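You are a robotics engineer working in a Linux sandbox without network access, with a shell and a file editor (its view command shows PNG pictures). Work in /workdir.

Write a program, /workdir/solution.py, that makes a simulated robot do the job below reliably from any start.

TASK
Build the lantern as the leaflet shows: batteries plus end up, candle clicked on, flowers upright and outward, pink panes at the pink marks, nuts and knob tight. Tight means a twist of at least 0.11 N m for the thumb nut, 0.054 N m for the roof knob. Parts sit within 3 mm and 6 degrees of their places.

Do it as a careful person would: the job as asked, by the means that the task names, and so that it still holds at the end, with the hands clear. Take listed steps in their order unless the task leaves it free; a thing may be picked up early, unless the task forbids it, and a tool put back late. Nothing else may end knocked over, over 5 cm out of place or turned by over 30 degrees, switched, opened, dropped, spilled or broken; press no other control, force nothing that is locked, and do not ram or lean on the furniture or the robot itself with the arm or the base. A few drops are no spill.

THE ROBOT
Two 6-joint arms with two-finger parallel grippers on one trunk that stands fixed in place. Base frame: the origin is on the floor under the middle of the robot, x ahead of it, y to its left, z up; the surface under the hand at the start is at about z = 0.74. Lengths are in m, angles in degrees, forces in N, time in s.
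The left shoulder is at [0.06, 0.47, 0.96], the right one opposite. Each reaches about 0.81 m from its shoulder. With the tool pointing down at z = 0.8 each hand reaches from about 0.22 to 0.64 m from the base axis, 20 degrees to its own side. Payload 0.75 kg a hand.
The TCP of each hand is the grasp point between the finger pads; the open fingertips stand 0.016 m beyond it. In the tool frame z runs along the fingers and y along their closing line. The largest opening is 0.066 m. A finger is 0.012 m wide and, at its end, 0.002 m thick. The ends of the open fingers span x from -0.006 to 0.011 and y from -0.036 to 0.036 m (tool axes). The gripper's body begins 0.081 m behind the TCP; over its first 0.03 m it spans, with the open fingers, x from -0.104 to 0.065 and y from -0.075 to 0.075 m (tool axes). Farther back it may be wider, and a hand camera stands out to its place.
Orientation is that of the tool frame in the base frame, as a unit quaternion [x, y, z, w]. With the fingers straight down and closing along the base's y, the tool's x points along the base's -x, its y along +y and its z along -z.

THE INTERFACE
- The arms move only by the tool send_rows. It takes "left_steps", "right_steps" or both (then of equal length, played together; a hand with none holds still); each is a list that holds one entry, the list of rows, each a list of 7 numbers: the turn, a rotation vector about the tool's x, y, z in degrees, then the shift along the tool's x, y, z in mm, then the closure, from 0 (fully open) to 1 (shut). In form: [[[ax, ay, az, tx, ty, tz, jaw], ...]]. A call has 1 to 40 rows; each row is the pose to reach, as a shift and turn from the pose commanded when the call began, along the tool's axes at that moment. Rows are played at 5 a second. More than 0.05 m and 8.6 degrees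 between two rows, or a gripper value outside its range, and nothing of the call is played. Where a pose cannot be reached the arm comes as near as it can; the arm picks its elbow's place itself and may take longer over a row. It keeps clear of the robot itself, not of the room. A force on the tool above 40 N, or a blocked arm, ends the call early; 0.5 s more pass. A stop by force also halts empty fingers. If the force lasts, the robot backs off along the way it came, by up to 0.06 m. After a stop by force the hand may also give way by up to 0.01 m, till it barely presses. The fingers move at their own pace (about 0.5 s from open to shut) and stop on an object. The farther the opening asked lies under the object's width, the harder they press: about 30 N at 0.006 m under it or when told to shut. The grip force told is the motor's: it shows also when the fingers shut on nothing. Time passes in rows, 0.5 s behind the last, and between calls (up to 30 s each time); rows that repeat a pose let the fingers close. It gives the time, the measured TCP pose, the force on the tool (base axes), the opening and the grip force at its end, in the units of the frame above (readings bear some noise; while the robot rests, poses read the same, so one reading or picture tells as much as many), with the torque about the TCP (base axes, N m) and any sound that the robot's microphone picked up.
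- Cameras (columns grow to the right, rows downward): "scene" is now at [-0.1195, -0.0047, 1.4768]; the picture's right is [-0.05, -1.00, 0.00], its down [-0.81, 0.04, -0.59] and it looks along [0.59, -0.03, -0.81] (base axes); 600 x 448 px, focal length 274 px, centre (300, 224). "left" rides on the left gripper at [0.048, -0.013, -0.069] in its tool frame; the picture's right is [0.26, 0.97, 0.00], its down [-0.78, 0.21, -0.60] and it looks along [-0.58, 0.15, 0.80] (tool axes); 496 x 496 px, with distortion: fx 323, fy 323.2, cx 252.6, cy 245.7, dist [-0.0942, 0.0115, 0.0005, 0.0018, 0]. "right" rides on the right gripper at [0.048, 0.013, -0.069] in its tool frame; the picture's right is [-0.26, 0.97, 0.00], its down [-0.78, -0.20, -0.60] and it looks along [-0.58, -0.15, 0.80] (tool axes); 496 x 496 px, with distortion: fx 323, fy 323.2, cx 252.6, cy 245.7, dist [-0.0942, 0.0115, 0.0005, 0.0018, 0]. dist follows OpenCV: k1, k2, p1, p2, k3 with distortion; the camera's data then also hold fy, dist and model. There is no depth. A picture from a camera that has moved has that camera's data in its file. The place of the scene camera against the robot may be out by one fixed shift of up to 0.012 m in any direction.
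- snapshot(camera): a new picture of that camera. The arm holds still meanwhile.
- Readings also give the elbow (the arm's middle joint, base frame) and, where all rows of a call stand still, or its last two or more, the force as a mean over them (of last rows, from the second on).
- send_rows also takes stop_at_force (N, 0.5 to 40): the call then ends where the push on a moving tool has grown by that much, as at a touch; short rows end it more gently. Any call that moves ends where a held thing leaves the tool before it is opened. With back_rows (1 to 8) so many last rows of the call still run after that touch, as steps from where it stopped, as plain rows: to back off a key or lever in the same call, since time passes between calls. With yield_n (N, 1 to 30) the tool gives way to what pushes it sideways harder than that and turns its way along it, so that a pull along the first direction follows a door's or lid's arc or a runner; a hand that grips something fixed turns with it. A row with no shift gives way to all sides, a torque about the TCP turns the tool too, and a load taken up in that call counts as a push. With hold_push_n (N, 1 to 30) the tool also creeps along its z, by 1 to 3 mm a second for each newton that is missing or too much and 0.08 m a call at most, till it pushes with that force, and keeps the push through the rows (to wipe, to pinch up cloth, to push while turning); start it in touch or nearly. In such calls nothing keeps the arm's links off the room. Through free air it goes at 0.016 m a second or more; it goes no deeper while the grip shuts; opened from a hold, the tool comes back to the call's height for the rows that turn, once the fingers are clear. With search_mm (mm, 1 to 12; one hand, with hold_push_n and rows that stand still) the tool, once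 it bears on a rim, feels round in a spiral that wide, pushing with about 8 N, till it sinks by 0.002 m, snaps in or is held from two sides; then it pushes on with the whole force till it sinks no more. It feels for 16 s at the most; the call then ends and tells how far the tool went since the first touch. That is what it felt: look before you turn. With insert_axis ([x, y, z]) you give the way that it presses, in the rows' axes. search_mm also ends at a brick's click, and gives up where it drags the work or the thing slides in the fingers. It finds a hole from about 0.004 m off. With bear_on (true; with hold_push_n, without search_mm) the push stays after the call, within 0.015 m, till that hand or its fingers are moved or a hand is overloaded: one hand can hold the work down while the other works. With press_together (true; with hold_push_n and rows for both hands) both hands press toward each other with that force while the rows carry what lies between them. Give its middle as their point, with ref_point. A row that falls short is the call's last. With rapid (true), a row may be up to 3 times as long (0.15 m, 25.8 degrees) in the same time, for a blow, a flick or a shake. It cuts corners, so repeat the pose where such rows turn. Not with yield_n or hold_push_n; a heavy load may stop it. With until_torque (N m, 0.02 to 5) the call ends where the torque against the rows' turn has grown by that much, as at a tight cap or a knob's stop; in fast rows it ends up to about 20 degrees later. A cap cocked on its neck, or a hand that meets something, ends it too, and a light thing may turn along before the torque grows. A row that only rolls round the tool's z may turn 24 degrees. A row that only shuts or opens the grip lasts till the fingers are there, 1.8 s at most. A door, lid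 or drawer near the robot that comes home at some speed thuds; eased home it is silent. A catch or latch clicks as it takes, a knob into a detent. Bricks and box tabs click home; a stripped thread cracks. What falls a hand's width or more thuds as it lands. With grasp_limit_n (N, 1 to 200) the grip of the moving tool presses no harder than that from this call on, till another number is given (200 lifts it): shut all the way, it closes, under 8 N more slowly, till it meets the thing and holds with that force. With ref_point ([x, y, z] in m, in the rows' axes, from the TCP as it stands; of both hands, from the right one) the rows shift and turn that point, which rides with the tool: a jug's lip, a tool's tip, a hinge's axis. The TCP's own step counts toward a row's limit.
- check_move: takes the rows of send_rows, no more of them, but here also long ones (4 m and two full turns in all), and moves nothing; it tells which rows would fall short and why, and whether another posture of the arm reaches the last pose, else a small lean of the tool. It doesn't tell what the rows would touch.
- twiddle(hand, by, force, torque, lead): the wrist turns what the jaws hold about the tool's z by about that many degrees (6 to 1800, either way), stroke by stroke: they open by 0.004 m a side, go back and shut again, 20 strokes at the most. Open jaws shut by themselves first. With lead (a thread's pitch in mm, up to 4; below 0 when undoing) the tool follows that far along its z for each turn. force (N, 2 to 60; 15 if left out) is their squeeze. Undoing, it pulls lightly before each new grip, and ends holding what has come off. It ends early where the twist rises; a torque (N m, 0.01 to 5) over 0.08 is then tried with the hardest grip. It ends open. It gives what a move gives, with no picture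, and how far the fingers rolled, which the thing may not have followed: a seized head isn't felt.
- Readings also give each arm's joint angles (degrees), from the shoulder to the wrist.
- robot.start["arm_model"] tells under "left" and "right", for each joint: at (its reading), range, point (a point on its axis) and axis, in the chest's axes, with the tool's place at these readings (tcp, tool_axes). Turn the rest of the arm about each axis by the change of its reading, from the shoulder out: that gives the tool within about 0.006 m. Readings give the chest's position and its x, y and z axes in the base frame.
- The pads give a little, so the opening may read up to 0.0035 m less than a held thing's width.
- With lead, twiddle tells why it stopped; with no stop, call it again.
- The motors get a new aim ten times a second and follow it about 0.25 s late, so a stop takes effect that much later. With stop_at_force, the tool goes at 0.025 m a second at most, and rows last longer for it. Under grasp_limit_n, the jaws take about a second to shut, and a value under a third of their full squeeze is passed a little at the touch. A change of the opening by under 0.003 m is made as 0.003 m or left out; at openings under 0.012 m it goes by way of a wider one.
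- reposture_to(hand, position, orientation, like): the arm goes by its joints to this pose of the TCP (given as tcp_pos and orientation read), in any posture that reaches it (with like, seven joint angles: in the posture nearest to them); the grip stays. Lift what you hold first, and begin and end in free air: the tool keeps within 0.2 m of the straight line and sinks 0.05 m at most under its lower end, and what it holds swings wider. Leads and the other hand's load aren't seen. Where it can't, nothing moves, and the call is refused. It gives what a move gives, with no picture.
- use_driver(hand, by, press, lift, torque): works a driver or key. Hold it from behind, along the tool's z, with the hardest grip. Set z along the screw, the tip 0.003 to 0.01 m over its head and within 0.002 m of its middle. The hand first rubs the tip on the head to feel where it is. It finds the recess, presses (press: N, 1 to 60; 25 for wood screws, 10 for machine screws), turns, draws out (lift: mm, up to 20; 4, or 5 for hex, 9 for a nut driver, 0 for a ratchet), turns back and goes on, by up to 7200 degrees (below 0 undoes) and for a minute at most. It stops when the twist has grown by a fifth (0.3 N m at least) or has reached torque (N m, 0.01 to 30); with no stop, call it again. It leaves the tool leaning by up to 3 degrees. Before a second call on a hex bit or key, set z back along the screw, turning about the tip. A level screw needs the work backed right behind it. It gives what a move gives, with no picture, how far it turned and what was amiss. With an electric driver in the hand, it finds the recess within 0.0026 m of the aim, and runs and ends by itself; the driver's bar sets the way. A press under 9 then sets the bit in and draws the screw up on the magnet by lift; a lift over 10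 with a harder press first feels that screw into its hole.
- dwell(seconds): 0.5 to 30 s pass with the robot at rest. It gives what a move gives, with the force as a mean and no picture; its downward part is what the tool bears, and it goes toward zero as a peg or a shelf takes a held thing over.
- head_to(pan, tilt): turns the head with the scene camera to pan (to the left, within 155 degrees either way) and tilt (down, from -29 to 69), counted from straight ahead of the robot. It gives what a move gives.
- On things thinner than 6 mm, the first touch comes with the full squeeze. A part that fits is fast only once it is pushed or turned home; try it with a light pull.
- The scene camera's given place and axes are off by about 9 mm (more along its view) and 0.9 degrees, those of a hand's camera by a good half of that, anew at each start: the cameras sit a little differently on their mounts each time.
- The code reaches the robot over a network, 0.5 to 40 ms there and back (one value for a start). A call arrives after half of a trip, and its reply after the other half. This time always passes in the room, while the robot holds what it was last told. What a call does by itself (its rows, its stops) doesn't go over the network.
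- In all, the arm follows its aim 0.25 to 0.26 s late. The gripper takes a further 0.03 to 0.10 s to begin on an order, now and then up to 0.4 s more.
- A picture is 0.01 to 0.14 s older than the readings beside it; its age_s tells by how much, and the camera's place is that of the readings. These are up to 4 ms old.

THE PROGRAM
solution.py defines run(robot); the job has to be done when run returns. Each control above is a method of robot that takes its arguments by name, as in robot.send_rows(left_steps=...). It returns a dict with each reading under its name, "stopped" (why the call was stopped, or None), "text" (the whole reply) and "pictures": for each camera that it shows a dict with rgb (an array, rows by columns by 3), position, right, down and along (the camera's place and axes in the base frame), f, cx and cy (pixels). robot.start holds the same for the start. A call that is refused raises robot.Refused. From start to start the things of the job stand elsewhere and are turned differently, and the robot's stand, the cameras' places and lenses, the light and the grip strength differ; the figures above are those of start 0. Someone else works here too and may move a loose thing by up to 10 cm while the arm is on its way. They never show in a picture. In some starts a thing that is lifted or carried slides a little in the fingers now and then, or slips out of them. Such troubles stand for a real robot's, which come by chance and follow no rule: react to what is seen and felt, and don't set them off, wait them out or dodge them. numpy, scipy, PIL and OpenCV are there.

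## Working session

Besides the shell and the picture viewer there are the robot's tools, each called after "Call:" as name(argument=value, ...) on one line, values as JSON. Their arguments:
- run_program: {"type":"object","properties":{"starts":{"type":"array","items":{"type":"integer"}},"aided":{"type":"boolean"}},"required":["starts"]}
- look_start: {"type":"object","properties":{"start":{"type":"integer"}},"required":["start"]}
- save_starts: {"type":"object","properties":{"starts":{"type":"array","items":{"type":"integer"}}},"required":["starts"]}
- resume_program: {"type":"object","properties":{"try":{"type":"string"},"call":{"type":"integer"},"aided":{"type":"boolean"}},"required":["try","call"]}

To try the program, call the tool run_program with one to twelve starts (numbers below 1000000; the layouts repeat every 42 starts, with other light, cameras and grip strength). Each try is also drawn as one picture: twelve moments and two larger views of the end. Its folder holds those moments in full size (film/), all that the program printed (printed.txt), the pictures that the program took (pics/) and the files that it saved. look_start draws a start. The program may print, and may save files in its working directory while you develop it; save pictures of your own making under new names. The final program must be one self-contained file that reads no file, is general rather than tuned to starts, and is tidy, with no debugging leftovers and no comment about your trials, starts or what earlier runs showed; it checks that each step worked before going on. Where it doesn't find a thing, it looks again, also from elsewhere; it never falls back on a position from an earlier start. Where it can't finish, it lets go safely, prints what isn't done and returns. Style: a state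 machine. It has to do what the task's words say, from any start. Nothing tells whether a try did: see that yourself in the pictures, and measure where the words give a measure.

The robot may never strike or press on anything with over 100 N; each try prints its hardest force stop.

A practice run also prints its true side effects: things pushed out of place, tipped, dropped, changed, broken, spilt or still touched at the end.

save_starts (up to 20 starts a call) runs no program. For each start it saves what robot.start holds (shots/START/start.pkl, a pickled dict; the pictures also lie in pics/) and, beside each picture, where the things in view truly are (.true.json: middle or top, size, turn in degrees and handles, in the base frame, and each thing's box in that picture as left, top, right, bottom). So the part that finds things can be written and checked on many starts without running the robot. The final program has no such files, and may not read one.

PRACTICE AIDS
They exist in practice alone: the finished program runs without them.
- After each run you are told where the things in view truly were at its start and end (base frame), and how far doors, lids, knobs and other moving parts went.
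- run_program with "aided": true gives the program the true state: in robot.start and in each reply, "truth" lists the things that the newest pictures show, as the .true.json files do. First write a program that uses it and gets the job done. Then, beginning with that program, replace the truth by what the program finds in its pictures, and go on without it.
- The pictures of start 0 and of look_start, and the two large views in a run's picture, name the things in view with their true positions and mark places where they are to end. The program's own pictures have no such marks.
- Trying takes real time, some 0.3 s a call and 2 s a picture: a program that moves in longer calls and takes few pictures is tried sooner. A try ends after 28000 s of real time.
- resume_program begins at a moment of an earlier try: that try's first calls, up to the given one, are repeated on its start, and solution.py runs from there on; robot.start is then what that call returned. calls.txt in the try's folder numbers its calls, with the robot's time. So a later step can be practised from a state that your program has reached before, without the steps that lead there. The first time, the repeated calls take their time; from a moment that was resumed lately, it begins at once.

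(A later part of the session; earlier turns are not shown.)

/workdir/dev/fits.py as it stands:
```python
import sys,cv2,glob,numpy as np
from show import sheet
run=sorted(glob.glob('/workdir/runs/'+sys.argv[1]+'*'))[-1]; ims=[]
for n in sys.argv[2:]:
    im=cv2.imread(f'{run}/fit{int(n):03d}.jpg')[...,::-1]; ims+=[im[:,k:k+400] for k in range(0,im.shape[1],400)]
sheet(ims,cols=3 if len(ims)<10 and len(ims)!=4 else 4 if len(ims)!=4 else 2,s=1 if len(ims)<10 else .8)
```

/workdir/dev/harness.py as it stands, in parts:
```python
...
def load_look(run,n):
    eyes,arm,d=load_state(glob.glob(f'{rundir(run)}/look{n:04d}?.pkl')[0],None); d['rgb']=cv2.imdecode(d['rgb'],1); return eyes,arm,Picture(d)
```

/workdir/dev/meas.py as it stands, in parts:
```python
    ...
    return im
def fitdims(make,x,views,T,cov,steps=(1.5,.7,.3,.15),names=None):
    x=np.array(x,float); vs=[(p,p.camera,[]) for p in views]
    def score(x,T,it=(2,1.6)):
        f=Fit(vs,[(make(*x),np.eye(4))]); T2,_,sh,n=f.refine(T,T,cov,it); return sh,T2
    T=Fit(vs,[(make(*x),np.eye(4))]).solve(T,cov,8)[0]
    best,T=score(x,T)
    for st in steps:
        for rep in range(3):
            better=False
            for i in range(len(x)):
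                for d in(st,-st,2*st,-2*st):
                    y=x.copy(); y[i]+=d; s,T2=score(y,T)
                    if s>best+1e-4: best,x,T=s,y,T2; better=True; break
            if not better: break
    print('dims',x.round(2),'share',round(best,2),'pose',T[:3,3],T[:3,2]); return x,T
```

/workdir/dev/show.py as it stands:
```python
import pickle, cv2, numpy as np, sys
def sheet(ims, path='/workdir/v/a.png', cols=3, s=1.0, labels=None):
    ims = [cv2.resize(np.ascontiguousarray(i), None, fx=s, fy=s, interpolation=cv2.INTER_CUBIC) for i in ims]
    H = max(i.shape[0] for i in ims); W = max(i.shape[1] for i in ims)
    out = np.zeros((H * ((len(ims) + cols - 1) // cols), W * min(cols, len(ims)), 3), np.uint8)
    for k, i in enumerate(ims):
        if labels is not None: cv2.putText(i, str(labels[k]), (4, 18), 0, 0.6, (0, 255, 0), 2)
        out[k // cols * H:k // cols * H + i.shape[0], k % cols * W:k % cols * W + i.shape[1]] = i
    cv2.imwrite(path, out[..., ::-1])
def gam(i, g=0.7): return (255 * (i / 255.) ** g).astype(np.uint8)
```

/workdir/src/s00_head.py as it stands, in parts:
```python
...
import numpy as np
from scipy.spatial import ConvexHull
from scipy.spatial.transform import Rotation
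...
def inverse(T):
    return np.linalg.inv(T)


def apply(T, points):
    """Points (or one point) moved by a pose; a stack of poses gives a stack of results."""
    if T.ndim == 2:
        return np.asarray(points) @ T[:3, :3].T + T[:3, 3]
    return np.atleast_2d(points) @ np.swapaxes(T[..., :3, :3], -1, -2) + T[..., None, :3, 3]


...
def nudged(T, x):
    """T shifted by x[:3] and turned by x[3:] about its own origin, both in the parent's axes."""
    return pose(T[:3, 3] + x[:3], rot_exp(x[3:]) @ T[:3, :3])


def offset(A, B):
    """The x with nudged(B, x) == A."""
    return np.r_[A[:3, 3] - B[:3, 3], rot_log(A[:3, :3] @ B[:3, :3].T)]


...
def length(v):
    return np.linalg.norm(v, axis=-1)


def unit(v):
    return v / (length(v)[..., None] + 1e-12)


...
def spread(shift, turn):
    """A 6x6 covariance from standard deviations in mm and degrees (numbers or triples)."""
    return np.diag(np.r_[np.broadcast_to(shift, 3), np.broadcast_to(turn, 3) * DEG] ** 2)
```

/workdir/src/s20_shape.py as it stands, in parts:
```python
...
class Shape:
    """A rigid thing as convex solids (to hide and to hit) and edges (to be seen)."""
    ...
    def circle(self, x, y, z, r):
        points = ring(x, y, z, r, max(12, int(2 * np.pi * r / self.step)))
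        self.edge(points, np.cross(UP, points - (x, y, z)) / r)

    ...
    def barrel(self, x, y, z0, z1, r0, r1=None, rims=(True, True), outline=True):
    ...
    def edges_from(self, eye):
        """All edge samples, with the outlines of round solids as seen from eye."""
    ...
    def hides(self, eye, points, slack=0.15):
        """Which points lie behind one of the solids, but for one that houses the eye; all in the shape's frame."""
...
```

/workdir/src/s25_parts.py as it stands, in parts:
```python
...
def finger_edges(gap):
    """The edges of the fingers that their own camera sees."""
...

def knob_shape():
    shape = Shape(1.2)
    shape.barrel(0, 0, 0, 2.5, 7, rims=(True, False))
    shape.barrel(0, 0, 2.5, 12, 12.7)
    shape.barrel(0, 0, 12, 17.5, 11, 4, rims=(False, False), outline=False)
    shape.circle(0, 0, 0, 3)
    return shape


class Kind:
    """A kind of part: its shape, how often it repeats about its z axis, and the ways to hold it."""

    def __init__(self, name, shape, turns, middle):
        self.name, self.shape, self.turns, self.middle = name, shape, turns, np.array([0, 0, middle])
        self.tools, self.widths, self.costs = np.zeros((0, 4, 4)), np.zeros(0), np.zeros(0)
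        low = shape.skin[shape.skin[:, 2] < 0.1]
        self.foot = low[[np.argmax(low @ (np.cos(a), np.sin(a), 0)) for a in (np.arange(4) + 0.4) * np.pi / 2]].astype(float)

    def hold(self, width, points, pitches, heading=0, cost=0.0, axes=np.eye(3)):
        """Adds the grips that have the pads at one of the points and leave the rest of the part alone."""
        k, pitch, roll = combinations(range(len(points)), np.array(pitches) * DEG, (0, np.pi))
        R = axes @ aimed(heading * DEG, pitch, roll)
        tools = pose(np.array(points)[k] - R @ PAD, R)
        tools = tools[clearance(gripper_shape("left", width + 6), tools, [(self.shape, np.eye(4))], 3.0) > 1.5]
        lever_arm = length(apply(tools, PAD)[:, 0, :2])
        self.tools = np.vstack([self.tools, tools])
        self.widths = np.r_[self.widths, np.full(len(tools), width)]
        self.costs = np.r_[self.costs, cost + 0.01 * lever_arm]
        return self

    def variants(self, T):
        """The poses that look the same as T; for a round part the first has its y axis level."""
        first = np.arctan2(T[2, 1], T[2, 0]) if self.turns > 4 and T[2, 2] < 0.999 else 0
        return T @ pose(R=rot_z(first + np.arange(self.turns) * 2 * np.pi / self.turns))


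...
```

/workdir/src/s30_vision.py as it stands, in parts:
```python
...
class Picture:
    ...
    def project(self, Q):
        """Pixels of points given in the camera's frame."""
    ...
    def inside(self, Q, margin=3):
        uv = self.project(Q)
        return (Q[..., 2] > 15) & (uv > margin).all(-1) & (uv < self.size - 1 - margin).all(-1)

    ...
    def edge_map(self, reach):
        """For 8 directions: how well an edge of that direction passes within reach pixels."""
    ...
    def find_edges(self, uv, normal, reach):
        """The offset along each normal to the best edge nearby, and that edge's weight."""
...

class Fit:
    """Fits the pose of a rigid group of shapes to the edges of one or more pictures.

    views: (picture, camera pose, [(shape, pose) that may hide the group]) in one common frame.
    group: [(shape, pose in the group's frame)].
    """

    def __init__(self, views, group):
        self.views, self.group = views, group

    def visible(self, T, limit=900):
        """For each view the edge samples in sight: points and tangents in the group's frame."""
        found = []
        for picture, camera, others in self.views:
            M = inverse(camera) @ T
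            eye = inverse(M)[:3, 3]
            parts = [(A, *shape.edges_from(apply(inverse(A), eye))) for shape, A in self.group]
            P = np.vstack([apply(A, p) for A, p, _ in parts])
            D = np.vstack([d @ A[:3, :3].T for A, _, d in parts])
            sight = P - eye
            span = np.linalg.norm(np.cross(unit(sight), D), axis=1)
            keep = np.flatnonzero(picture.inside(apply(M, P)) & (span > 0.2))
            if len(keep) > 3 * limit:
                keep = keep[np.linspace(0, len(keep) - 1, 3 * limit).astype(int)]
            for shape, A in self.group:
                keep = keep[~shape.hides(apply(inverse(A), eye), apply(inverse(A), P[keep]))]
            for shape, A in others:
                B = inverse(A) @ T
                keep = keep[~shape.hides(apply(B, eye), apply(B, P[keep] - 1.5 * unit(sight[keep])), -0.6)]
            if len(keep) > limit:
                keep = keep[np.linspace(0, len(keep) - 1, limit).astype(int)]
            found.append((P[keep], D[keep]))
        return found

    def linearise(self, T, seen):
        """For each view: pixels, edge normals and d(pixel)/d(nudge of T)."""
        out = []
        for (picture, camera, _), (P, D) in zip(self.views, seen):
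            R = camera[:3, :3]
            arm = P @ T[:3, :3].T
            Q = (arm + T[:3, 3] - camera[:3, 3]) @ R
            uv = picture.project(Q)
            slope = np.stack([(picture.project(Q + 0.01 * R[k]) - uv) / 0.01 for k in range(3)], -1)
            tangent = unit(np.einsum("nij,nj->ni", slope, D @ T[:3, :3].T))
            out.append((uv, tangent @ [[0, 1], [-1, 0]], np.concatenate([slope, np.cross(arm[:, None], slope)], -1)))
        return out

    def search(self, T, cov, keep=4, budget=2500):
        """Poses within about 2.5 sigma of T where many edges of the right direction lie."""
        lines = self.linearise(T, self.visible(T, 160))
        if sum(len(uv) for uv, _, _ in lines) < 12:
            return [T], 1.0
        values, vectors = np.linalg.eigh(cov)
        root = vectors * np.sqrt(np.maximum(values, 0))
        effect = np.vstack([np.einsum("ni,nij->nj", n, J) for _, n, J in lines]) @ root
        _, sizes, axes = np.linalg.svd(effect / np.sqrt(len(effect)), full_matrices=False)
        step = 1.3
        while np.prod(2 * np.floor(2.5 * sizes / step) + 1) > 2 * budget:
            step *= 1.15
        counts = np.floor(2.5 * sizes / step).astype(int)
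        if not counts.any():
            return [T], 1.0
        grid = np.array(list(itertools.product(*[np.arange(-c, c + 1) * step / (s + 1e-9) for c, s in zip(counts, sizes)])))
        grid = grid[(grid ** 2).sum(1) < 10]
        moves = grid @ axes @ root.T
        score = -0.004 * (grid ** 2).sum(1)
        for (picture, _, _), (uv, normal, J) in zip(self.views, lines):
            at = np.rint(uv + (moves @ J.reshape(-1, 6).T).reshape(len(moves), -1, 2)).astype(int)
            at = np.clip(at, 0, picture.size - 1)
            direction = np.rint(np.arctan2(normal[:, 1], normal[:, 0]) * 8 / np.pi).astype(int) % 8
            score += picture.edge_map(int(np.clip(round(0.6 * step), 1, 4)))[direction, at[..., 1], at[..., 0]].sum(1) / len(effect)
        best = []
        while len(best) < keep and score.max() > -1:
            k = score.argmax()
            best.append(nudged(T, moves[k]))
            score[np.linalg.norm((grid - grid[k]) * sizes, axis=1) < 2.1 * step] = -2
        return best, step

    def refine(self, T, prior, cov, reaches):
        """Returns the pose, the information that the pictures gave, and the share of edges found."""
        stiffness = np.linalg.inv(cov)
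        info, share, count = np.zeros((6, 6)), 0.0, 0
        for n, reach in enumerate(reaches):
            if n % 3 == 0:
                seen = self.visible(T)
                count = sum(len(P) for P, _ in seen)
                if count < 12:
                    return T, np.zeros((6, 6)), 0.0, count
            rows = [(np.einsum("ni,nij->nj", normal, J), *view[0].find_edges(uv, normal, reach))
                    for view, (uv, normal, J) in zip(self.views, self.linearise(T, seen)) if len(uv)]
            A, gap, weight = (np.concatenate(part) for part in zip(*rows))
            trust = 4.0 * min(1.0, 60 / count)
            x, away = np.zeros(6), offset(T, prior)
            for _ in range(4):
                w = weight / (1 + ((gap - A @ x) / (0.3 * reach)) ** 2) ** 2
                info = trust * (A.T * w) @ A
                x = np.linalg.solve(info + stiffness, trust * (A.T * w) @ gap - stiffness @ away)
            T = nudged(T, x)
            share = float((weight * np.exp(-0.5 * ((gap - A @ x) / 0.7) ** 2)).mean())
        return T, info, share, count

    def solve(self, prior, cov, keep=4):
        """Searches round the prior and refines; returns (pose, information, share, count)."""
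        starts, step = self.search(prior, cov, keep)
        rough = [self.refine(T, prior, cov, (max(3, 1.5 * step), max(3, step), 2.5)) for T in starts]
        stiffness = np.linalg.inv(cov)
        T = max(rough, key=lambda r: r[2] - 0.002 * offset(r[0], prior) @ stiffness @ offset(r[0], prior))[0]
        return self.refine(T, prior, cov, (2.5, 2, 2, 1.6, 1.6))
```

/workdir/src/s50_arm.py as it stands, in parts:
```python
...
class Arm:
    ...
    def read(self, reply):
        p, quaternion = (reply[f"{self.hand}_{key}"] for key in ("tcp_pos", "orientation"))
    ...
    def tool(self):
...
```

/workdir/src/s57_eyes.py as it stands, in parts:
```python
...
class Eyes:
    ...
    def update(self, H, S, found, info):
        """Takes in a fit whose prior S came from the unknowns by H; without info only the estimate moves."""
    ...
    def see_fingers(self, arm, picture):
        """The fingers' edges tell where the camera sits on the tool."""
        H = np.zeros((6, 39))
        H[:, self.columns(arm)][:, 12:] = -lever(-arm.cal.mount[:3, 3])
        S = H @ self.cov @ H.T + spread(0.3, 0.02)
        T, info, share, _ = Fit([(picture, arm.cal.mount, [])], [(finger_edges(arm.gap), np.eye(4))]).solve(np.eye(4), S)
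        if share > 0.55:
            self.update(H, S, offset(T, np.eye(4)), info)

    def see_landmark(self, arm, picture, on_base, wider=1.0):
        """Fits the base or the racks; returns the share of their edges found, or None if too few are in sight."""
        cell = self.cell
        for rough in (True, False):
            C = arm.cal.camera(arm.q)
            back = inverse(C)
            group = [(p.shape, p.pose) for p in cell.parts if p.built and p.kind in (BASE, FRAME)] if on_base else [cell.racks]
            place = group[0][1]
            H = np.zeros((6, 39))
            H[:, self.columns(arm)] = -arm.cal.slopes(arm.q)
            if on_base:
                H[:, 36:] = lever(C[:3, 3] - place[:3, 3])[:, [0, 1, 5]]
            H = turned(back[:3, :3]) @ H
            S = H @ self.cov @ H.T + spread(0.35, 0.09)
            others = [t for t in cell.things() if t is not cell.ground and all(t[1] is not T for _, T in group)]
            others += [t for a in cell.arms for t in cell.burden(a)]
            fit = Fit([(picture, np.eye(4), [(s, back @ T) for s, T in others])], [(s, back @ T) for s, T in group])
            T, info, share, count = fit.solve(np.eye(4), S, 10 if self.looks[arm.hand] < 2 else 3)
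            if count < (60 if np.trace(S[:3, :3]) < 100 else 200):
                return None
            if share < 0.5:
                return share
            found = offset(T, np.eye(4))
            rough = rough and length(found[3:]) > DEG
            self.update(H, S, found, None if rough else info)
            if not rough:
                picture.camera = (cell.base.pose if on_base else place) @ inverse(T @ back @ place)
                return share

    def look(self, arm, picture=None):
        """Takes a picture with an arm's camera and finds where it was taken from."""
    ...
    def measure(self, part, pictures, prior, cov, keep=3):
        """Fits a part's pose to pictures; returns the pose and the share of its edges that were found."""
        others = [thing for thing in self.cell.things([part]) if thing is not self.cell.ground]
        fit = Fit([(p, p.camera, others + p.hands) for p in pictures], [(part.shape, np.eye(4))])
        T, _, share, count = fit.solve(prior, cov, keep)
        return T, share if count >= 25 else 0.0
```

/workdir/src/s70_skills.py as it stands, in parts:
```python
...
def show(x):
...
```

Call:
resume_program(try="030_start4", call=1345, aided=true)

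```text
start 4: the program crashed; ended at 2516 s after 66 calls; force stops 0; side effects: lan knob is still touched; picture: runs/031_start4/film.png
truly, at the start (base frame, m): battery holder middle [0.405, -0.15, 0.774], turned -90.0 degrees; battery middle [0.605, -0.13, 0.765], turned 124.0 degrees; battery middle [0.415, -0.339, 0.776], turned -174.0 degrees; corner post middle [0.545, 0.15, 0.811], turned -90.0 degrees; corner post middle [0.545, 0.21, 0.811], turned -90.0 degrees; corner post middle [0.545, 0.27, 0.811], turned -90.0 degrees; corner post middle [0.545, 0.33, 0.811], turned -90.0 degrees; pink flower pane middle [0.553, -0.18, 0.807], turned -90.0 degrees; blue flower pane middle [0.553, -0.31, 0.807], turned -90.0 degrees; pink flower pane middle [0.483, -0.18, 0.807], turned -90.0 degrees; blue flower pane middle [0.483, -0.31, 0.807], turned -90.0 degrees; top frame middle [0.39, 0.3, 0.768], turned -90.0 degrees; lantern roof middle [0.312, 0.159, 0.778], turned -95.0 degrees; candle middle [0.405, -0.245, 0.793], turned 90.0 degrees; thumb nut middle [0.326, -0.091, 0.757], turned -140.0 degrees; thumb nut middle [0.261, -0.213, 0.746], turned 106.0 degrees
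truly, at the end (base frame, m): corner post middle [0.54, 0.048, 0.827], turned -88.0 degrees; corner post middle [0.44, 0.045, 0.827], turned -90.0 degrees; corner post middle [0.444, -0.056, 0.827], turned -87.0 degrees; pink flower pane middle [0.441, -0.005, 0.829], turned -87.0 degrees; blue flower pane middle [0.49, 0.046, 0.829], turned -178.0 degrees; top frame middle [0.492, -0.003, 0.89], turned 2.0 degrees; lantern roof middle [0.491, -0.004, 0.919], turned 3.0 degrees; thumb nut middle [0.444, -0.055, 0.899], turned -65.0 degrees; thumb nut middle [0.54, 0.048, 0.899], turned -53.0 degrees; thumb nut middle [0.544, -0.051, 0.899], turned 165.0 degrees; thumb nut middle [0.44, 0.045, 0.899], turned 31.0 degrees; roof knob middle [0.492, -0.004, 0.953], turned 16.0 degrees; lantern base middle [0.492, -0.003, 0.828], turned -88.0 degrees; lantern work board middle [0.435, 0.0, 0.754], turned -90.0 degrees; lantern leaflet middle [0.769, -0.006, 0.873], turned -98.0 degrees
pick call 1345 fit 0 2.96
  before grasp 0.43 [ 0.77 -1.65  0.09  0.49  0.21 -0.  ]
  approach miss [ 1.01  0.16 -0.94]
  gap 25.0 of 25.4
  in hand 0.53 [ 1.68  0.11 -4.72 -0.34  2.83  0.65] [{False: None, True: 0.49}] [11.97 -3.71  2.39]
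place call 1354 fit 2 0.83
  in hand 0.35 [ 0.03  0.05 -0.33  0.33 -0.59 -0.56] [{False: None, True: None}, {False: 0.81, True: 0.75}] [12.08 -3.69  2.39]
  hover miss [ 0.58  0.39 -1.7 ] [0.99 0.25 0.  ]
  entered [0.97 1.16 1.3 ]
  entered [-0.25 -0.26  1.07]
  entered [1.05 0.79 1.27]
  in hand 0.35 [-0.17  0.02  0.37 -0.02  0.38  0.08] [{False: None, True: None}, {False: 0.82, True: 0.75}] [12.19 -3.73  2.41]
  hover miss [-0.7   0.2  -2.79] [-0.51  0.93  0.  ]
  entered [-0.07  1.29  1.24]
  entered [-1.1   0.65  1.11]
  entered [-1.19  0.23  1.04]
  in hand 0.34 [-0.18  0.    0.63 -0.14  0.97  0.27] [{False: None, True: None}, {False: 0.82, True: 0.75}] [12.08 -3.38  2.37]
  hover miss [ 0.05 -0.32 -2.9 ] [ 0.85 -0.74  0.  ]
  entered [1.61 0.08 1.  ]
  entered [ 0.11 -0.79  1.27]
  entered [0.36 0.26 1.2 ]
  in hand 0.36 [-0.22 -0.01  1.17 -0.13  1.94  0.25] [{False: None, True: None}, {False: 0.8, True: 0.74}] [12.13 -3.47  2.34]
  hover miss [ 0.17  0.1  -2.73] [ 1.17 -0.49  0.  ]
  entered [1.96 1.02 0.95]
  entered [-0.1  -0.13  0.83]
  entered [0.62 0.76 1.05]
  in hand 0.38 [-0.67  0.61  1.26  0.18  0.27  0.26] [{False: None, True: None}, {False: 0.8, True: 0.76}] [12.18 -3.72  2.3 ]
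  hover miss [-0.02 -0.22 -2.08] [ 0.81 -1.    0.  ]
  entered [1.84 0.38 1.11]
  entered [-0.75 -1.31  0.67]
  entered [-1.25  1.63 -1.64]
  in hand 0.41 [-1.92 -0.83  1.93  0.14 -0.58 -0.8 ] [{False: None, True: None}, {False: 0.81, True: 0.73}] [12.31 -3.79  2.42]
  hover miss [ 0.33 -0.35 -1.73] [0. 0. 0.]
  entered [ 0.99  0.87 -1.13]
  entered [-0.64 -0.13 -1.69]
  entered [ 0.16  0.91 -1.41]
Traceback (most recent call last):
  File "solution.py", line 15, in run
    sk.place(part,goal,x); sk.feel(x.arm,[eyes.look(x.arm.partner)])
    ~~~~~~~~^^^^^^^^^^^^^
  File "/workdir/src/s70_skills.py", line 187, in place
    raise Trouble(f"the {part.kind.name} does not go in")
s50_arm.Trouble: the roof knob does not go in
```

```bash
cd /workdir/dev; python3 fits.py 031 0 1 2 3 7
```

```text
(no output)
```

View /workdir/v/a.png

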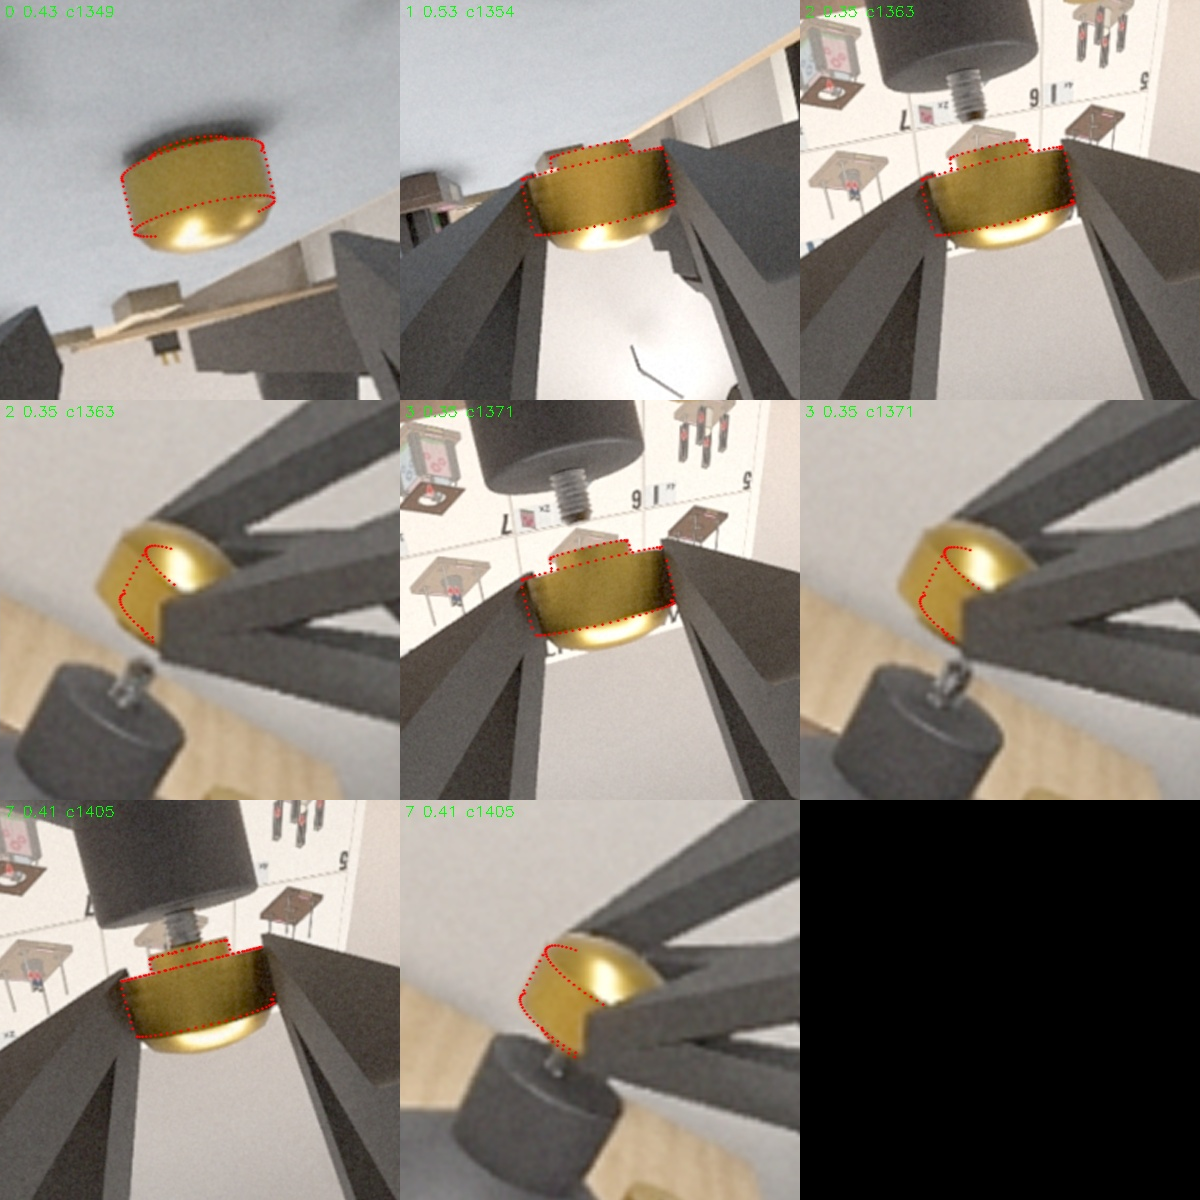

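```bash
cd /workdir/dev; ls ../runs/031_start4/look*; cat > t.py <<'E'
from harness import *
src=open('meas.py').read(); exec(src[src.index('def fitdims'):].replace("vs=[(p,p.camera,[]) for p in views]","vs=[(p,p.camera,getattr(p,'hide',[])) for p in views]"))
def get(n):
    eyes,arm,p=load_look('031',n); eyes.look(arm,p); p.hide=p.hands; return eyes,arm,p
def make(r,z0,z1,rc):
    s=Shape(1.0); s.barrel(0,0,0,z0,rc,rims=(True,False)); s.barrel(0,0,z0,z1,r); s.barrel(0, 0, z1, 17.5, 11, 4, rims=(False, False), outline=False); return s
eyes,arm,p=get(1349); part=[q for q in eyes.cell.parts if q.kind is KNOB][0]
views=[p]
for n in (1339,1342):
    eyes,arm,q=load_look('030',n); eyes.look(arm,q); views.append(q)
for v in (views[:1],views[:2],views): x,T=fitdims(make,(12.7,2.5,12,7),v,part.pose,spread((3,3,.1),.3))
E
python3 t.py
```

```text
../runs/031_start4/look1349r.pkl
../runs/031_start4/look1354r.pkl
../runs/031_start4/look1361l.pkl
../runs/031_start4/look1363r.pkl
../runs/031_start4/look1370l.pkl
../runs/031_start4/look1371r.pkl
../runs/031_start4/look1378l.pkl
../runs/031_start4/look1379r.pkl
../runs/031_start4/look1387l.pkl
../runs/031_start4/look1388r.pkl
../runs/031_start4/look1396l.pkl
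../runs/031_start4/look1397r.pkl
../runs/031_start4/look1404l.pkl
../runs/031_start4/look1405r.pkl
../runs/031_start4/look1411l.pkl
dims [12.7   2.5  12.55  3.75] share 0.56 pose [-110.18 -315.84    0.07] [ 0. -0.  1.]
dims [13.    1.65 11.95  7.25] share 0.55 pose [-111.03 -313.13    0.29] [ 0.   -0.01  1.  ]
dims [12.55  1.8  12.3   6.35] share 0.52 pose [-111.06 -314.18    0.19] [0. 0. 1.]
```

```bash
cd /workdir; python3 - <<'E'
s=open('src/s30_vision.py').read()
a=s.index('class Fit:')
s=s[:a]+'''class Fit:
    """Fits the pose of a rigid group of shapes to the edges of one or more pictures.

    views: (picture, camera pose, [(shape, pose) that may hide the group]) in one common frame.
    group: [(shape, pose in the group's frame)].
    slack: by how much each view may be off sideways, and by what share of its distance along the line of sight.
    """

    def __init__(self, views, group, slack=(0.0, 0.0)):
        self.views, self.group, self.slack = views, group, slack

    def visible(self, T, limit=900):
        """For each view the edge samples in sight: points and tangents in the group's frame."""
        found = []
        for picture, camera, others in self.views:
            M = inverse(camera) @ T
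            eye = inverse(M)[:3, 3]
            parts = [(A, *shape.edges_from(apply(inverse(A), eye))) for shape, A in self.group]
            P = np.vstack([apply(A, p) for A, p, _ in parts])
            D = np.vstack([d @ A[:3, :3].T for A, _, d in parts])
            sight = P - eye
            span = np.linalg.norm(np.cross(unit(sight), D), axis=1)
            keep = np.flatnonzero(picture.inside(apply(M, P)) & (span > 0.2))
            if len(keep) > 3 * limit:
                keep = keep[np.linspace(0, len(keep) - 1, 3 * limit).astype(int)]
            for shape, A in self.group:
                keep = keep[~shape.hides(apply(inverse(A), eye), apply(inverse(A), P[keep]))]
            for shape, A in others:
                B = inverse(A) @ T
                keep = keep[~shape.hides(apply(B, eye), apply(B, P[keep] - 1.5 * unit(sight[keep])), -0.6)]
            if len(keep) > limit:
                keep = keep[np.linspace(0, len(keep) - 1, limit).astype(int)]
            found.append((P[keep], D[keep]))
        return found

    def linearise(self, T, seen, errors):
        """For each view, off by its error: pixels, edge normals and d(pixel)/d(nudge of T)."""
        out = []
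        for (picture, camera, _), (P, D), error in zip(self.views, seen, errors):
            R = camera[:3, :3]
            arm = P @ T[:3, :3].T
            Q = (arm + T[:3, 3] + error - camera[:3, 3]) @ R
            uv = picture.project(Q)
            slope = np.stack([(picture.project(Q + 0.01 * R[k]) - uv) / 0.01 for k in range(3)], -1)
            tangent = unit(np.einsum("nij,nj->ni", slope, D @ T[:3, :3].T))
            out.append((uv, tangent @ [[0, 1], [-1, 0]], np.concatenate([slope, np.cross(arm[:, None], slope)], -1)))
        return out

    def search(self, T, cov, keep=4, budget=2500):
        """Poses within about 2.5 sigma of T where many edges of the right direction lie."""
        lines = self.linearise(T, self.visible(T, 160), np.zeros((len(self.views), 3)))
        if sum(len(uv) for uv, _, _ in lines) < 12:
            return [T], 1.0
        values, vectors = np.linalg.eigh(cov)
        root = vectors * np.sqrt(np.maximum(values, 0))
        effect = np.vstack([np.einsum("ni,nij->nj", n, J) for _, n, J in lines]) @ root
        _, sizes, axes = np.linalg.svd(effect / np.sqrt(len(effect)), full_matrices=False)
        step = 1.3
        while np.prod(2 * np.floor(2.5 * sizes / step) + 1) > 2 * budget:
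            step *= 1.15
        counts = np.floor(2.5 * sizes / step).astype(int)
        if not counts.any():
            return [T], 1.0
        grid = np.array(list(itertools.product(*[np.arange(-c, c + 1) * step / (s + 1e-9) for c, s in zip(counts, sizes)])))
        grid = grid[(grid ** 2).sum(1) < 10]
        moves = grid @ axes @ root.T
        score = -0.004 * (grid ** 2).sum(1)
        for (picture, _, _), (uv, normal, J) in zip(self.views, lines):
            if len(uv):
                at = np.rint(uv + (moves @ J.reshape(-1, 6).T).reshape(len(moves), -1, 2)).astype(int)
                at = np.clip(at, 0, picture.size - 1)
                direction = np.rint(np.arctan2(normal[:, 1], normal[:, 0]) * 8 / np.pi).astype(int) % 8
                score += picture.edge_map(int(np.clip(round(0.6 * step), 1, 4)))[direction, at[..., 1], at[..., 0]].sum(1) / len(effect)
        best = []
        while len(best) < keep and score.max() > -1:
            k = score.argmax()
            best.append(nudged(T, moves[k]))
            score[np.linalg.norm((grid - grid[k]) * sizes, axis=1) < 2.1 * step] = -2
        return best, step

    def refine(self, T, prior, cov, reaches):
        """Moves T onto the edges nearby, looking so many pixels far in each round."""
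        m = len(self.views)
        sights = np.array([T[:3, 3] - camera[:3, 3] for _, camera, _ in self.views])
        roots = self.slack[0] * np.eye(3) + self.slack[1] * sights[:, :, None] * unit(sights)[:, None]
        stiffness, errors = block_diag(np.linalg.inv(cov), np.eye(3 * m)), np.zeros(3 * m)
        for n, reach in enumerate(reaches):
            if n % 3 == 0:
                seen = self.visible(T)
                counts = np.array([len(P) for P, _ in seen])
                if counts.sum() < 12:
                    return Match(T, np.zeros((6, 6)), np.zeros(m), counts)
            rows = []
            for v, (uv, normal, J) in enumerate(self.linearise(T, seen, np.einsum("vij,vj->vi", roots, errors.reshape(m, 3)))):
                if len(uv):
                    A = np.zeros((len(uv), 6 + 3 * m))
                    A[:, :6] = np.einsum("ni,nij->nj", normal, J)
                    A[:, 6 + 3 * v:9 + 3 * v] = A[:, :3] @ roots[v]
                    rows.append((A, *self.views[v][0].find_edges(uv, normal, reach)))
            A, gap, weight = (np.concatenate(part) for part in zip(*rows))
            trust = np.repeat(240 / np.maximum(counts, 60), counts)
            x, away = np.zeros(6 + 3 * m), np.r_[offset(T, prior), errors]
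            for _ in range(4):
                w = trust * weight / (1 + ((gap - A @ x) / (0.3 * reach)) ** 2) ** 2
                info = (A.T * w) @ A
                x = np.linalg.solve(info + stiffness, (A.T * w) @ gap - stiffness @ away)
            T, errors = nudged(T, x[:6]), errors + x[6:]
        found = np.bincount(np.repeat(range(m), counts), weight * np.exp(-0.5 * ((gap - A @ x) / 0.7) ** 2), m)
        info = info[:6, :6] - info[:6, 6:] @ np.linalg.solve(info[6:, 6:] + np.eye(3 * m), info[6:, :6])
        away = np.r_[offset(T, prior), errors]
        return Match(T, info, found, counts, away @ stiffness @ away)

    def solve(self, prior, cov, keep=4):
        """Searches round the prior, and refines the best match."""
        starts, step = self.search(prior, cov, keep)
        rough = [self.refine(T, prior, cov, (max(3, 1.5 * step), max(3, step), 2.5)) for T in starts]
        return self.refine(max(rough, key=lambda match: match.merit).pose, prior, cov, (2.5, 2, 2, 1.6, 1.6))
'''
s=s.replace('class Fit:','''class Match:
    """A fitted pose, the information behind it, and the share of the expected edges that was found, in all and per view."""

    def __init__(self, T, info, found, counts, surprise=0.0):
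        self.pose, self.info, self.count = T, info, counts.sum()
        self.shares = (found / np.maximum(counts, 1))[counts >= 15]
        self.share = self.shares.mean() if len(self.shares) and self.count >= 25 else 0.0
        self.merit = self.share - 0.002 * surprise


class Fit:''')
open('src/s30_vision.py','w').write(s)
s=open('src/s00_head.py').read()
s=s.replace('from scipy.spatial import ConvexHull','from scipy.linalg import block_diag\nfrom scipy.spatial import ConvexHull')
open('src/s00_head.py','w').write(s)
s=open('src/s57_eyes.py').read()
s=s.replace('''        T, info, share, _ = Fit([(picture, arm.cal.mount, [])], [(finger_edges(arm.gap), np.eye(4))]).solve(np.eye(4), S)
        if share > 0.55:
            self.update(H, S, offset(T, np.eye(4)), info)''','''        match = Fit([(picture, arm.cal.mount, [])], [(finger_edges(arm.gap), np.eye(4))]).solve(np.eye(4), S)
        if match.share > 0.55:
            self.update(H, S, offset(match.pose, np.eye(4)), match.info)''')
s=s.replace('''            T, info, share, count = fit.solve(np.eye(4), S, 10 if self.looks[arm.hand] < 2 else 3)
''','''            match = fit.solve(np.eye(4), S, 10 if self.looks[arm.hand] < 2 else 3)
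            T, info, share, count = match.pose, match.info, match.share, match.count
''')
s=s.replace('''        fit = Fit([(p, p.camera, others + p.hands) for p in pictures], [(part.shape, np.eye(4))])
        T, _, share, count = fit.solve(prior, cov, keep)
        return T, share if count >= 25 else 0.0''','''        slack = 0.3, 1 / length(np.ptp(part.shape.skin, axis=0))
        match = Fit([(p, p.camera, others + p.hands) for p in pictures], [(part.shape, np.eye(4))], slack).solve(prior, cov, keep)
        return match.pose, match.share''')
open('src/s57_eyes.py','w').write(s)
E
cd dev; cat >> harness.py <<'E'
def fitdims(make,x,views,T,cov,steps=(.7,.3,.15),slack=(0.3,0)):
    x=np.array(x,float); vs=[(p,p.camera,getattr(p,'hide',[])) for p in views]; T0=T
    def score(x,T):
        m=Fit(vs,[(make(*x),np.eye(4))],slack).refine(T,T0,cov,(2,1.6,1.6)); return m.share,m.pose,m.shares
    T=Fit(vs,[(make(*x),np.eye(4))],slack).solve(T,cov,8).pose
    best,T,sh=score(x,T)
    for st in steps:
        for rep in range(3):
            better=False
            for i in range(len(x)):
                for d in(st,-st,2*st,-2*st):
                    y=x.copy(); y[i]+=d; s,T2,s2=score(y,T)
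                    if s>best+1e-4: best,x,T,sh=s,y,T2,s2; better=True; break
            if not better: break
    print('dims',x.round(2),'share',sh,'pose',T[:3,3],T[:3,2]); return x,T
def crops(views,shape,T,half,px=500,g=.7,mid=(0,0,8),dots=True):
    ims=[]
    for p in views:
        Q=apply(inverse(p.camera),apply(T,mid)); uv=p.project(Q); r=half*p.focal[0]/Q[2]; s=px/2/r
        M=np.array([[s,0,px/2-s*uv[0]],[0,s,px/2-s*uv[1]]]); im=cv2.warpAffine(gam(p.rgb,g),M,(px,px),flags=cv2.INTER_CUBIC)
        Pts,D=Fit([(p,p.camera,getattr(p,'hide',[]))],[(shape,np.eye(4))]).visible(T,3000)[0]
        for u in p.project(apply(inverse(p.camera)@T,Pts)) if dots else (): cv2.circle(im,tuple(np.int32((M@[*u,1])*16)),14,(255,0,0),-1,16,4)
        ims.append(im)
    return ims
E
cat > t.py <<'E'
from harness import *
def get(n):
    eyes,arm,p=load_look('031',n); eyes.look(arm,p); p.hide=p.hands; return eyes,arm,p
def make(r,z0,z1,rc):
    s=Shape(1.0); s.barrel(0,0,0,z0,rc,rims=(True,False)); s.barrel(0,0,z0,z1,r); s.barrel(0, 0, z1, 17.5, 11, 4, rims=(False, False), outline=False); return s
for a,b in((1361,1363),(1404,1405)):
    p=get(a)[2]; eyes,arm,q=get(b); print(length(p.camera[:3,3]-arm.tool[:3,3]))
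    x,T=fitdims(make,(12.7,2.,12,7),[p,q],arm.tool@arm.grip,spread(4,3)); print(show(offset(inverse(arm.tool)@T,arm.grip)))
    if a==1361: sheet(crops([p,q],make(*x),T,22)+crops([p,q],make(*x),T,22,dots=False),cols=2)
E
python3 t.py
```

```text
257.11966948584194
dims [13.   2.  12.   9.4] share [0.63 0.43] pose [ 13.45  -0.45 197.3 ] [-0.03  0.    1.  ]
[-3.2   0.21  4.14  0.38 -2.6  -0.63]
257.0134298718858
dims [12.7  2.  12.   6.8] share [0.6  0.55] pose [ 12.29  -1.   195.15] [-0.    0.02  1.  ]
[-2.44 -0.87  1.77  0.45 -0.46 -0.93]
```

View /workdir/v/a.png

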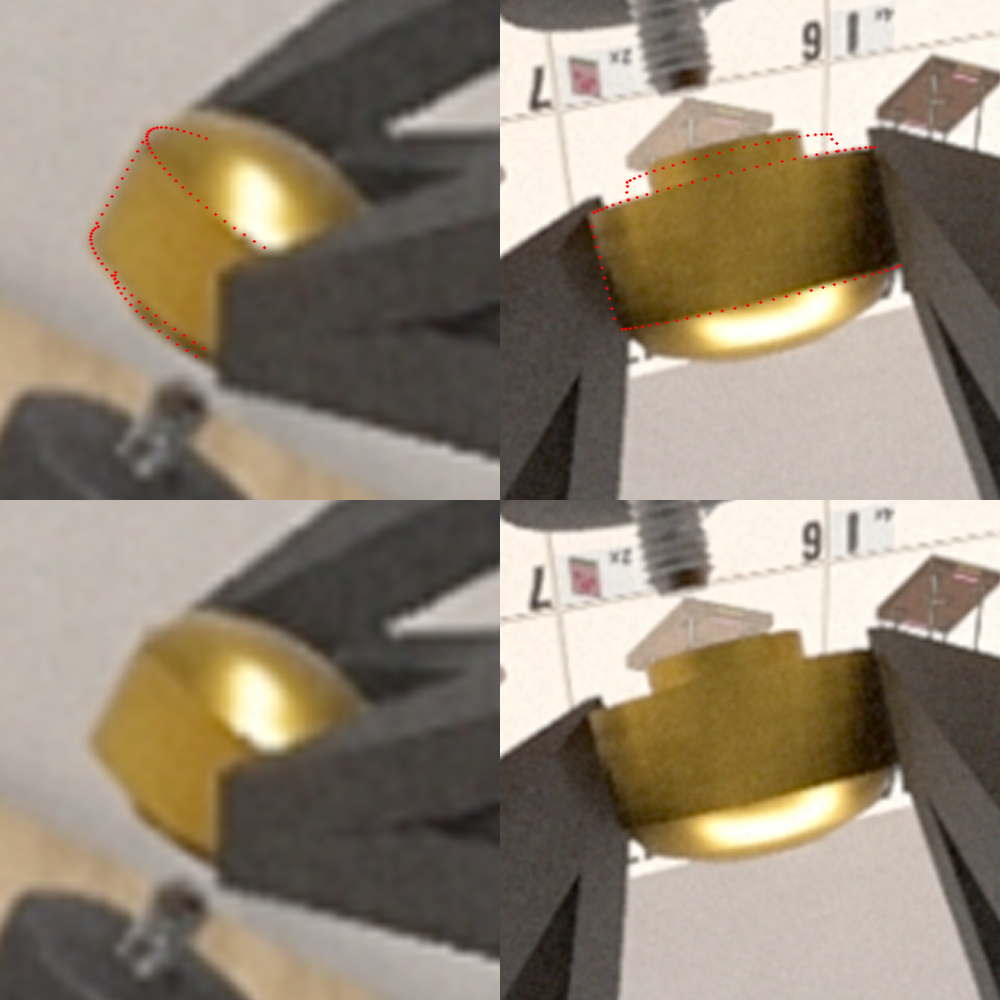

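```bash
cd /workdir; python3 - <<'E'
s=open('src/s25_parts.py').read()
a=s.index('def knob_shape'); b=s.index('class Kind')
s=s[:a]+'''def knob_shape():
    shape = Shape(1.2)
    shape.barrel(0, 0, 0, 2, 7, rims=(True, False))
    shape.barrel(0, 0, 2, 12, 12.8)
    for z0, z1, r0, r1 in ((12, 15, 12.4, 10.8), (15, 17.2, 10.8, 6.4), (17.2, 18, 6.4, 1.5)):
        shape.barrel(0, 0, z0, z1, r0, r1, rims=(False, False))
    shape.circle(0, 0, 0, 3)
    return shape


'''+s[b:]
open('src/s25_parts.py','w').write(s)
E
cd dev; grep -n "thumb nut\|in hand" ../runs/029_start4/printed.txt | head -20; grep -n "^battery\|in hand" ../runs/02[0-3]_start4/printed.txt | head -30; ls ../runs/029_start4 | grep look | head -12
```

```text
1:thumb nut pick call 931 fit 0 4.41
5:  in hand 0.62 [-0.73 -0.35  0.42  0.14 -0.43 -0.13] [{False: None, True: None}] [7.56 3.87 1.24]
6:thumb nut place call 942 fit 2 1.16
7:  in hand 0.6 [ 1.27  0.23 -1.4  -0.25  0.73  0.15] [{False: None, True: 0.51}, {False: 0.58, True: 0.58}] [7.88 4.24 1.28]
28:thumb nut pick call 1091 fit 15 2.76
32:  in hand 0.69 [ 0.52 -0.14 -0.28  0.27 -0.91  0.24] [{False: None, True: None}] [5.92 8.1  0.93]
33:thumb nut place call 1100 fit 17 0.78
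34:  in hand 0.66 [ 0.08  0.43 -0.79  0.26 -0.41  0.34] [{False: 0.75, True: 0.73}, {False: 0.75, True: 0.72}] [6.16 8.3  0.98]
64:  in hand 0.59 [ 0.35  0.45 -0.07 -0.23 -0.43 -0.33] [{False: 0.7, True: None}] [12.02 -3.64  2.18]
66:  in hand 0.58 [ 0.12 -0.52  0.34 -0.02 -0.1   0.04] [{False: 0.9, True: 0.88}, {False: 0.76, True: 0.57}] [11.94 -3.65  2.24]
../runs/022_start4/printed.txt:5:  in hand 0.88 [-0.11  0.12  0.42  0.52 -0.17  0.48] [{False: None, True: None}] [ 0.41 -0.08 -0.46]
../runs/022_start4/printed.txt:7:  in hand 0.77 [ 0.03  0.29  0.23  0.06  0.02 -0.22] [{False: None, True: 0.62}, {False: 0.71, True: 0.64}] [ 0.43  0.07 -0.48]
../runs/022_start4/printed.txt:17:  in hand 0.67 [-0.52  0.35  0.96 -0.04 -0.24  0.17] [{False: 0.88, True: 0.69}] [ 0.5  -0.33 -0.67]
../runs/022_start4/printed.txt:19:  in hand 0.69 [ 0.5  -0.25 -1.13  0.89  0.3  -0.07] [{False: 0.65, True: 0.75}, {False: None, True: 0.63}] [ 0.5  -0.13 -0.66]
../runs/022_start4/printed.txt:29:  in hand 0.59 [ 0.03 -0.54  1.53 -0.05 -0.47 -0.2 ] [{False: None, True: None}] [ 0.74  0.33 -0.61]
../runs/022_start4/printed.txt:31:  in hand 0.51 [ 1.88  0.2  -1.98 -0.1   1.99  0.57] [{False: 0.67, True: 0.7}, {False: None, True: None}] [ 0.75  0.24 -0.61]
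../runs/022_start4/printed.txt:34:  in hand 0.66 [-0.44  0.14  1.34 -0.08 -1.82 -0.22] [{False: None, True: None}, {False: None, True: 0.68}] [ 0.75  0.2  -0.61]
../runs/022_start4/printed.txt:36:  in hand 0.69 [-0.19  0.12  0.59  0.09  0.44  0.  ] [{False: None, True: None}, {False: None, True: 0.68}] [ 0.7   0.19 -0.62]
../runs/022_start4/printed.txt:46:  in hand 0.64 [-0.45 -0.44  0.47 -0.09  0.01  0.01] [{False: None, True: None}] [ 0.99  0.31 -0.68]
../runs/022_start4/printed.txt:48:  in hand 0.67 [ 0.53  0.34 -1.18  0.05  1.04  0.25] [{False: None, True: None}, {False: 0.7, True: 0.74}] [ 0.88  0.61 -0.62]
../runs/022_start4/printed.txt:53:  in hand 0.71 [-0.02 -0.07  0.16 -0.05 -0.3   0.03] [{False: None, True: None}, {False: 0.7, True: 0.75}] [ 0.87  0.85 -0.52]
../runs/022_start4/printed.txt:58:  in hand 0.7 [ 0.16  0.09 -0.36  0.12 -0.31  0.  ] [{False: None, True: None}, {False: 0.7, True: 0.77}] [ 0.95  0.87 -0.53]
../runs/022_start4/printed.txt:63:  in hand 0.69 [ 1.91 -0.13  2.73 -0.16 -0.55 -0.08] [{False: None, True: None}, {False: 0.68, True: 0.76}] [ 1.18  0.98 -0.36]
../runs/022_start4/printed.txt:73:  in hand 0.62 [-0.15 -0.53 -2.32 -0.18 -0.78  0.18] [{False: 0.74, True: 0.58}] [ 0.99  0.24 -0.44]
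../runs/022_start4/printed.txt:75:  in hand 0.6 [-0.51  0.3   0.06  0.12 -1.15 -0.39] [{False: None, True: None}, {False: 0.71, True: 0.67}] [ 0.93  0.28 -0.43]
../runs/022_start4/printed.txt:78:  in hand 0.62 [-1.26  0.01  0.95 -0.11  0.66 -0.03] [{False: 0.37, True: None}, {False: None, True: None}] [ 0.93  0.28 -0.43]
../runs/022_start4/printed.txt:80:  in hand 0.58 [ 0.    0.18  0.06  0.03  0.1  -0.3 ] [{False: 0.62, True: None}, {False: None, True: None}] [ 0.89  0.26 -0.43]
../runs/022_start4/printed.txt:83:  in hand 0.55 [-0.86 -0.26  0.43  0.2  -1.43 -0.18] [{False: None, True: None}, {False: 0.77, True: 0.69}] [ 0.73  0.29 -0.4 ]
../runs/022_start4/printed.txt:85:  in hand 0.59 [-0.19  0.01  0.28 -0.14  0.29  0.01] [{False: None, True: None}, {False: 0.71, True: 0.69}] [ 0.68  0.33 -0.4 ]
../runs/022_start4/printed.txt:88:  in hand 0.56 [-1.24 -0.11 -0.25 -0.14  1.08  0.19] [{False: 0.38, True: None}, {False: None, True: None}] [ 0.68  0.33 -0.4 ]
../runs/022_start4/printed.txt:90:  in hand 0.61 [-0.11  0.43  1.87  0.17  0.14 -0.14] [{False: 0.62, True: None}, {False: None, True: None}] [ 0.66  0.31 -0.4 ]
../runs/022_start4/printed.txt:93:  in hand 0.63 [-0.74 -0.16  0.78 -0.02 -1.19 -0.22] [{False: None, True: None}, {False: 0.76, True: 0.64}] [ 0.63  0.3  -0.4 ]
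../runs/022_start4/printed.txt:95:  in hand 0.63 [ 0.24  0.01 -0.19  0.07  0.23  0.09] [{False: None, True: None}, {False: 0.71, True: 0.69}] [ 0.59  0.3  -0.4 ]
../runs/022_start4/printed.txt:98:  in hand 0.62 [-0.97 -0.01  0.6  -0.09  1.03 -0.05] [{False: 0.47, True: None}, {False: None, True: None}] [ 0.59  0.3  -0.4 ]
../runs/022_start4/printed.txt:100:  in hand 0.6 [ 0.44  0.06 -0.06 -0.03 -0.15 -0.27] [{False: 0.61, True: None}, {False: None, True: None}] [ 0.58  0.3  -0.4 ]
../runs/022_start4/printed.txt:103:  in hand 0.61 [-1.13 -0.25  0.68  0.04 -1.14 -0.21] [{False: None, True: None}, {False: 0.75, True: 0.64}] [ 0.52  0.3  -0.39]
../runs/022_start4/printed.txt:105:  in hand 0.54 [-0.3  -0.13  0.25  0.02 -0.05  0.06] [{False: None, True: None}, {False: 0.7, True: 0.68}] [ 0.5   0.31 -0.39]
../runs/022_start4/printed.txt:108:  in hand 0.61 [-1.58 -0.08  0.93 -0.08  0.98  0.14] [{False: 0.38, True: None}, {False: None, True: None}] [ 0.5   0.31 -0.39]
../runs/022_start4/printed.txt:110:  in hand 0.61 [ 0.16  0.18  1.09  0.13  0.17 -0.04] [{False: 0.61, True: None}, {False: None, True: None}] [ 0.5   0.3  -0.39]
../runs/022_start4/printed.txt:113:  in hand 0.68 [-0.32 -0.13  0.11 -0.07 -0.96 -0.16] [{False: None, True: None}, {False: 0.77, True: 0.63}] [ 0.47  0.3  -0.39]
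look0935r.pkl
look0942r.pkl
look0950l.pkl
look0952r.pkl
look0971r.pkl
look0973r.pkl
look0974l.pkl
look0976r.pkl
look0977l.pkl
look0986r.pkl
look0987l.pkl
look0996r.pkl
```

```bash
cd /workdir/dev; sed -n 12,36p ../runs/022_start4/printed.txt | grep -n "call"; ls ../runs/022_start4 | grep look | sed -n 14,36p | tr '\n' ' '; cat > t.py <<'E'
from harness import *
import glob
def get(run,n):
    eyes,arm,p=load_look(run,n); eyes.look(arm,p); p.hide=p.hands; return eyes,arm,p
def make(r,z0,z1,rc,rh):
    s=Shape(1.0); s.barrel(0,0,0,z0,rc,rims=(True,False)); s.barrel(0,0,z0,z1,r); s.circle(0,0,z1,rh); return s
ims=[]
L=sorted(int(f[-9:-5]) for f in glob.glob('../runs/029_start4/look*'))
for a in (950,[n for n in L if n>1100][0]):
    b=L[L.index(a)+1]
    p=get('029',a)[2]; eyes,arm,q=get('029',b)
    x,T=fitdims(make,(11.3,2.3,12,7,3),[p,q],arm.tool@arm.grip,spread(2,3))
    ims+=crops([p,q],make(*x),T,20)
sheet(ims,cols=2)
E
python3 t.py
```

```text
2:corner post pick call 202 fit 4 0.62
7:corner post place call 212 fit 6 0.53
14:pink pane pick call 230 fit 8 5.95
19:pink pane hand_over call 241 fit 10 5.39
24:pink pane place call 257 fit 12 0.8
look0241r.pkl look0247l.pkl look0248r.pkl look0256r.pkl look0257l.pkl look0265r.pkl look0267l.pkl look0275r.pkl look0276l.pkl look0280r.pkl look0285r.pkl look0293l.pkl look0295r.pkl look0302l.pkl look0303r.pkl look0313l.pkl look0314r.pkl look0324l.pkl look0325r.pkl look0333l.pkl look0334r.pkl look0338r.pkl look0343r.pkl dims [11.3   3.15 12.15  6.3   3.15] share [0.66 0.84] pose [-46.88  54.44 167.24] [ 0.01 -0.    1.  ]
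dims [11.3   2.15 10.85  7.85  3.15] share [0.74 0.74] pose [ 56.01 -39.62 163.88] [0.01 0.01 1.  ]
```

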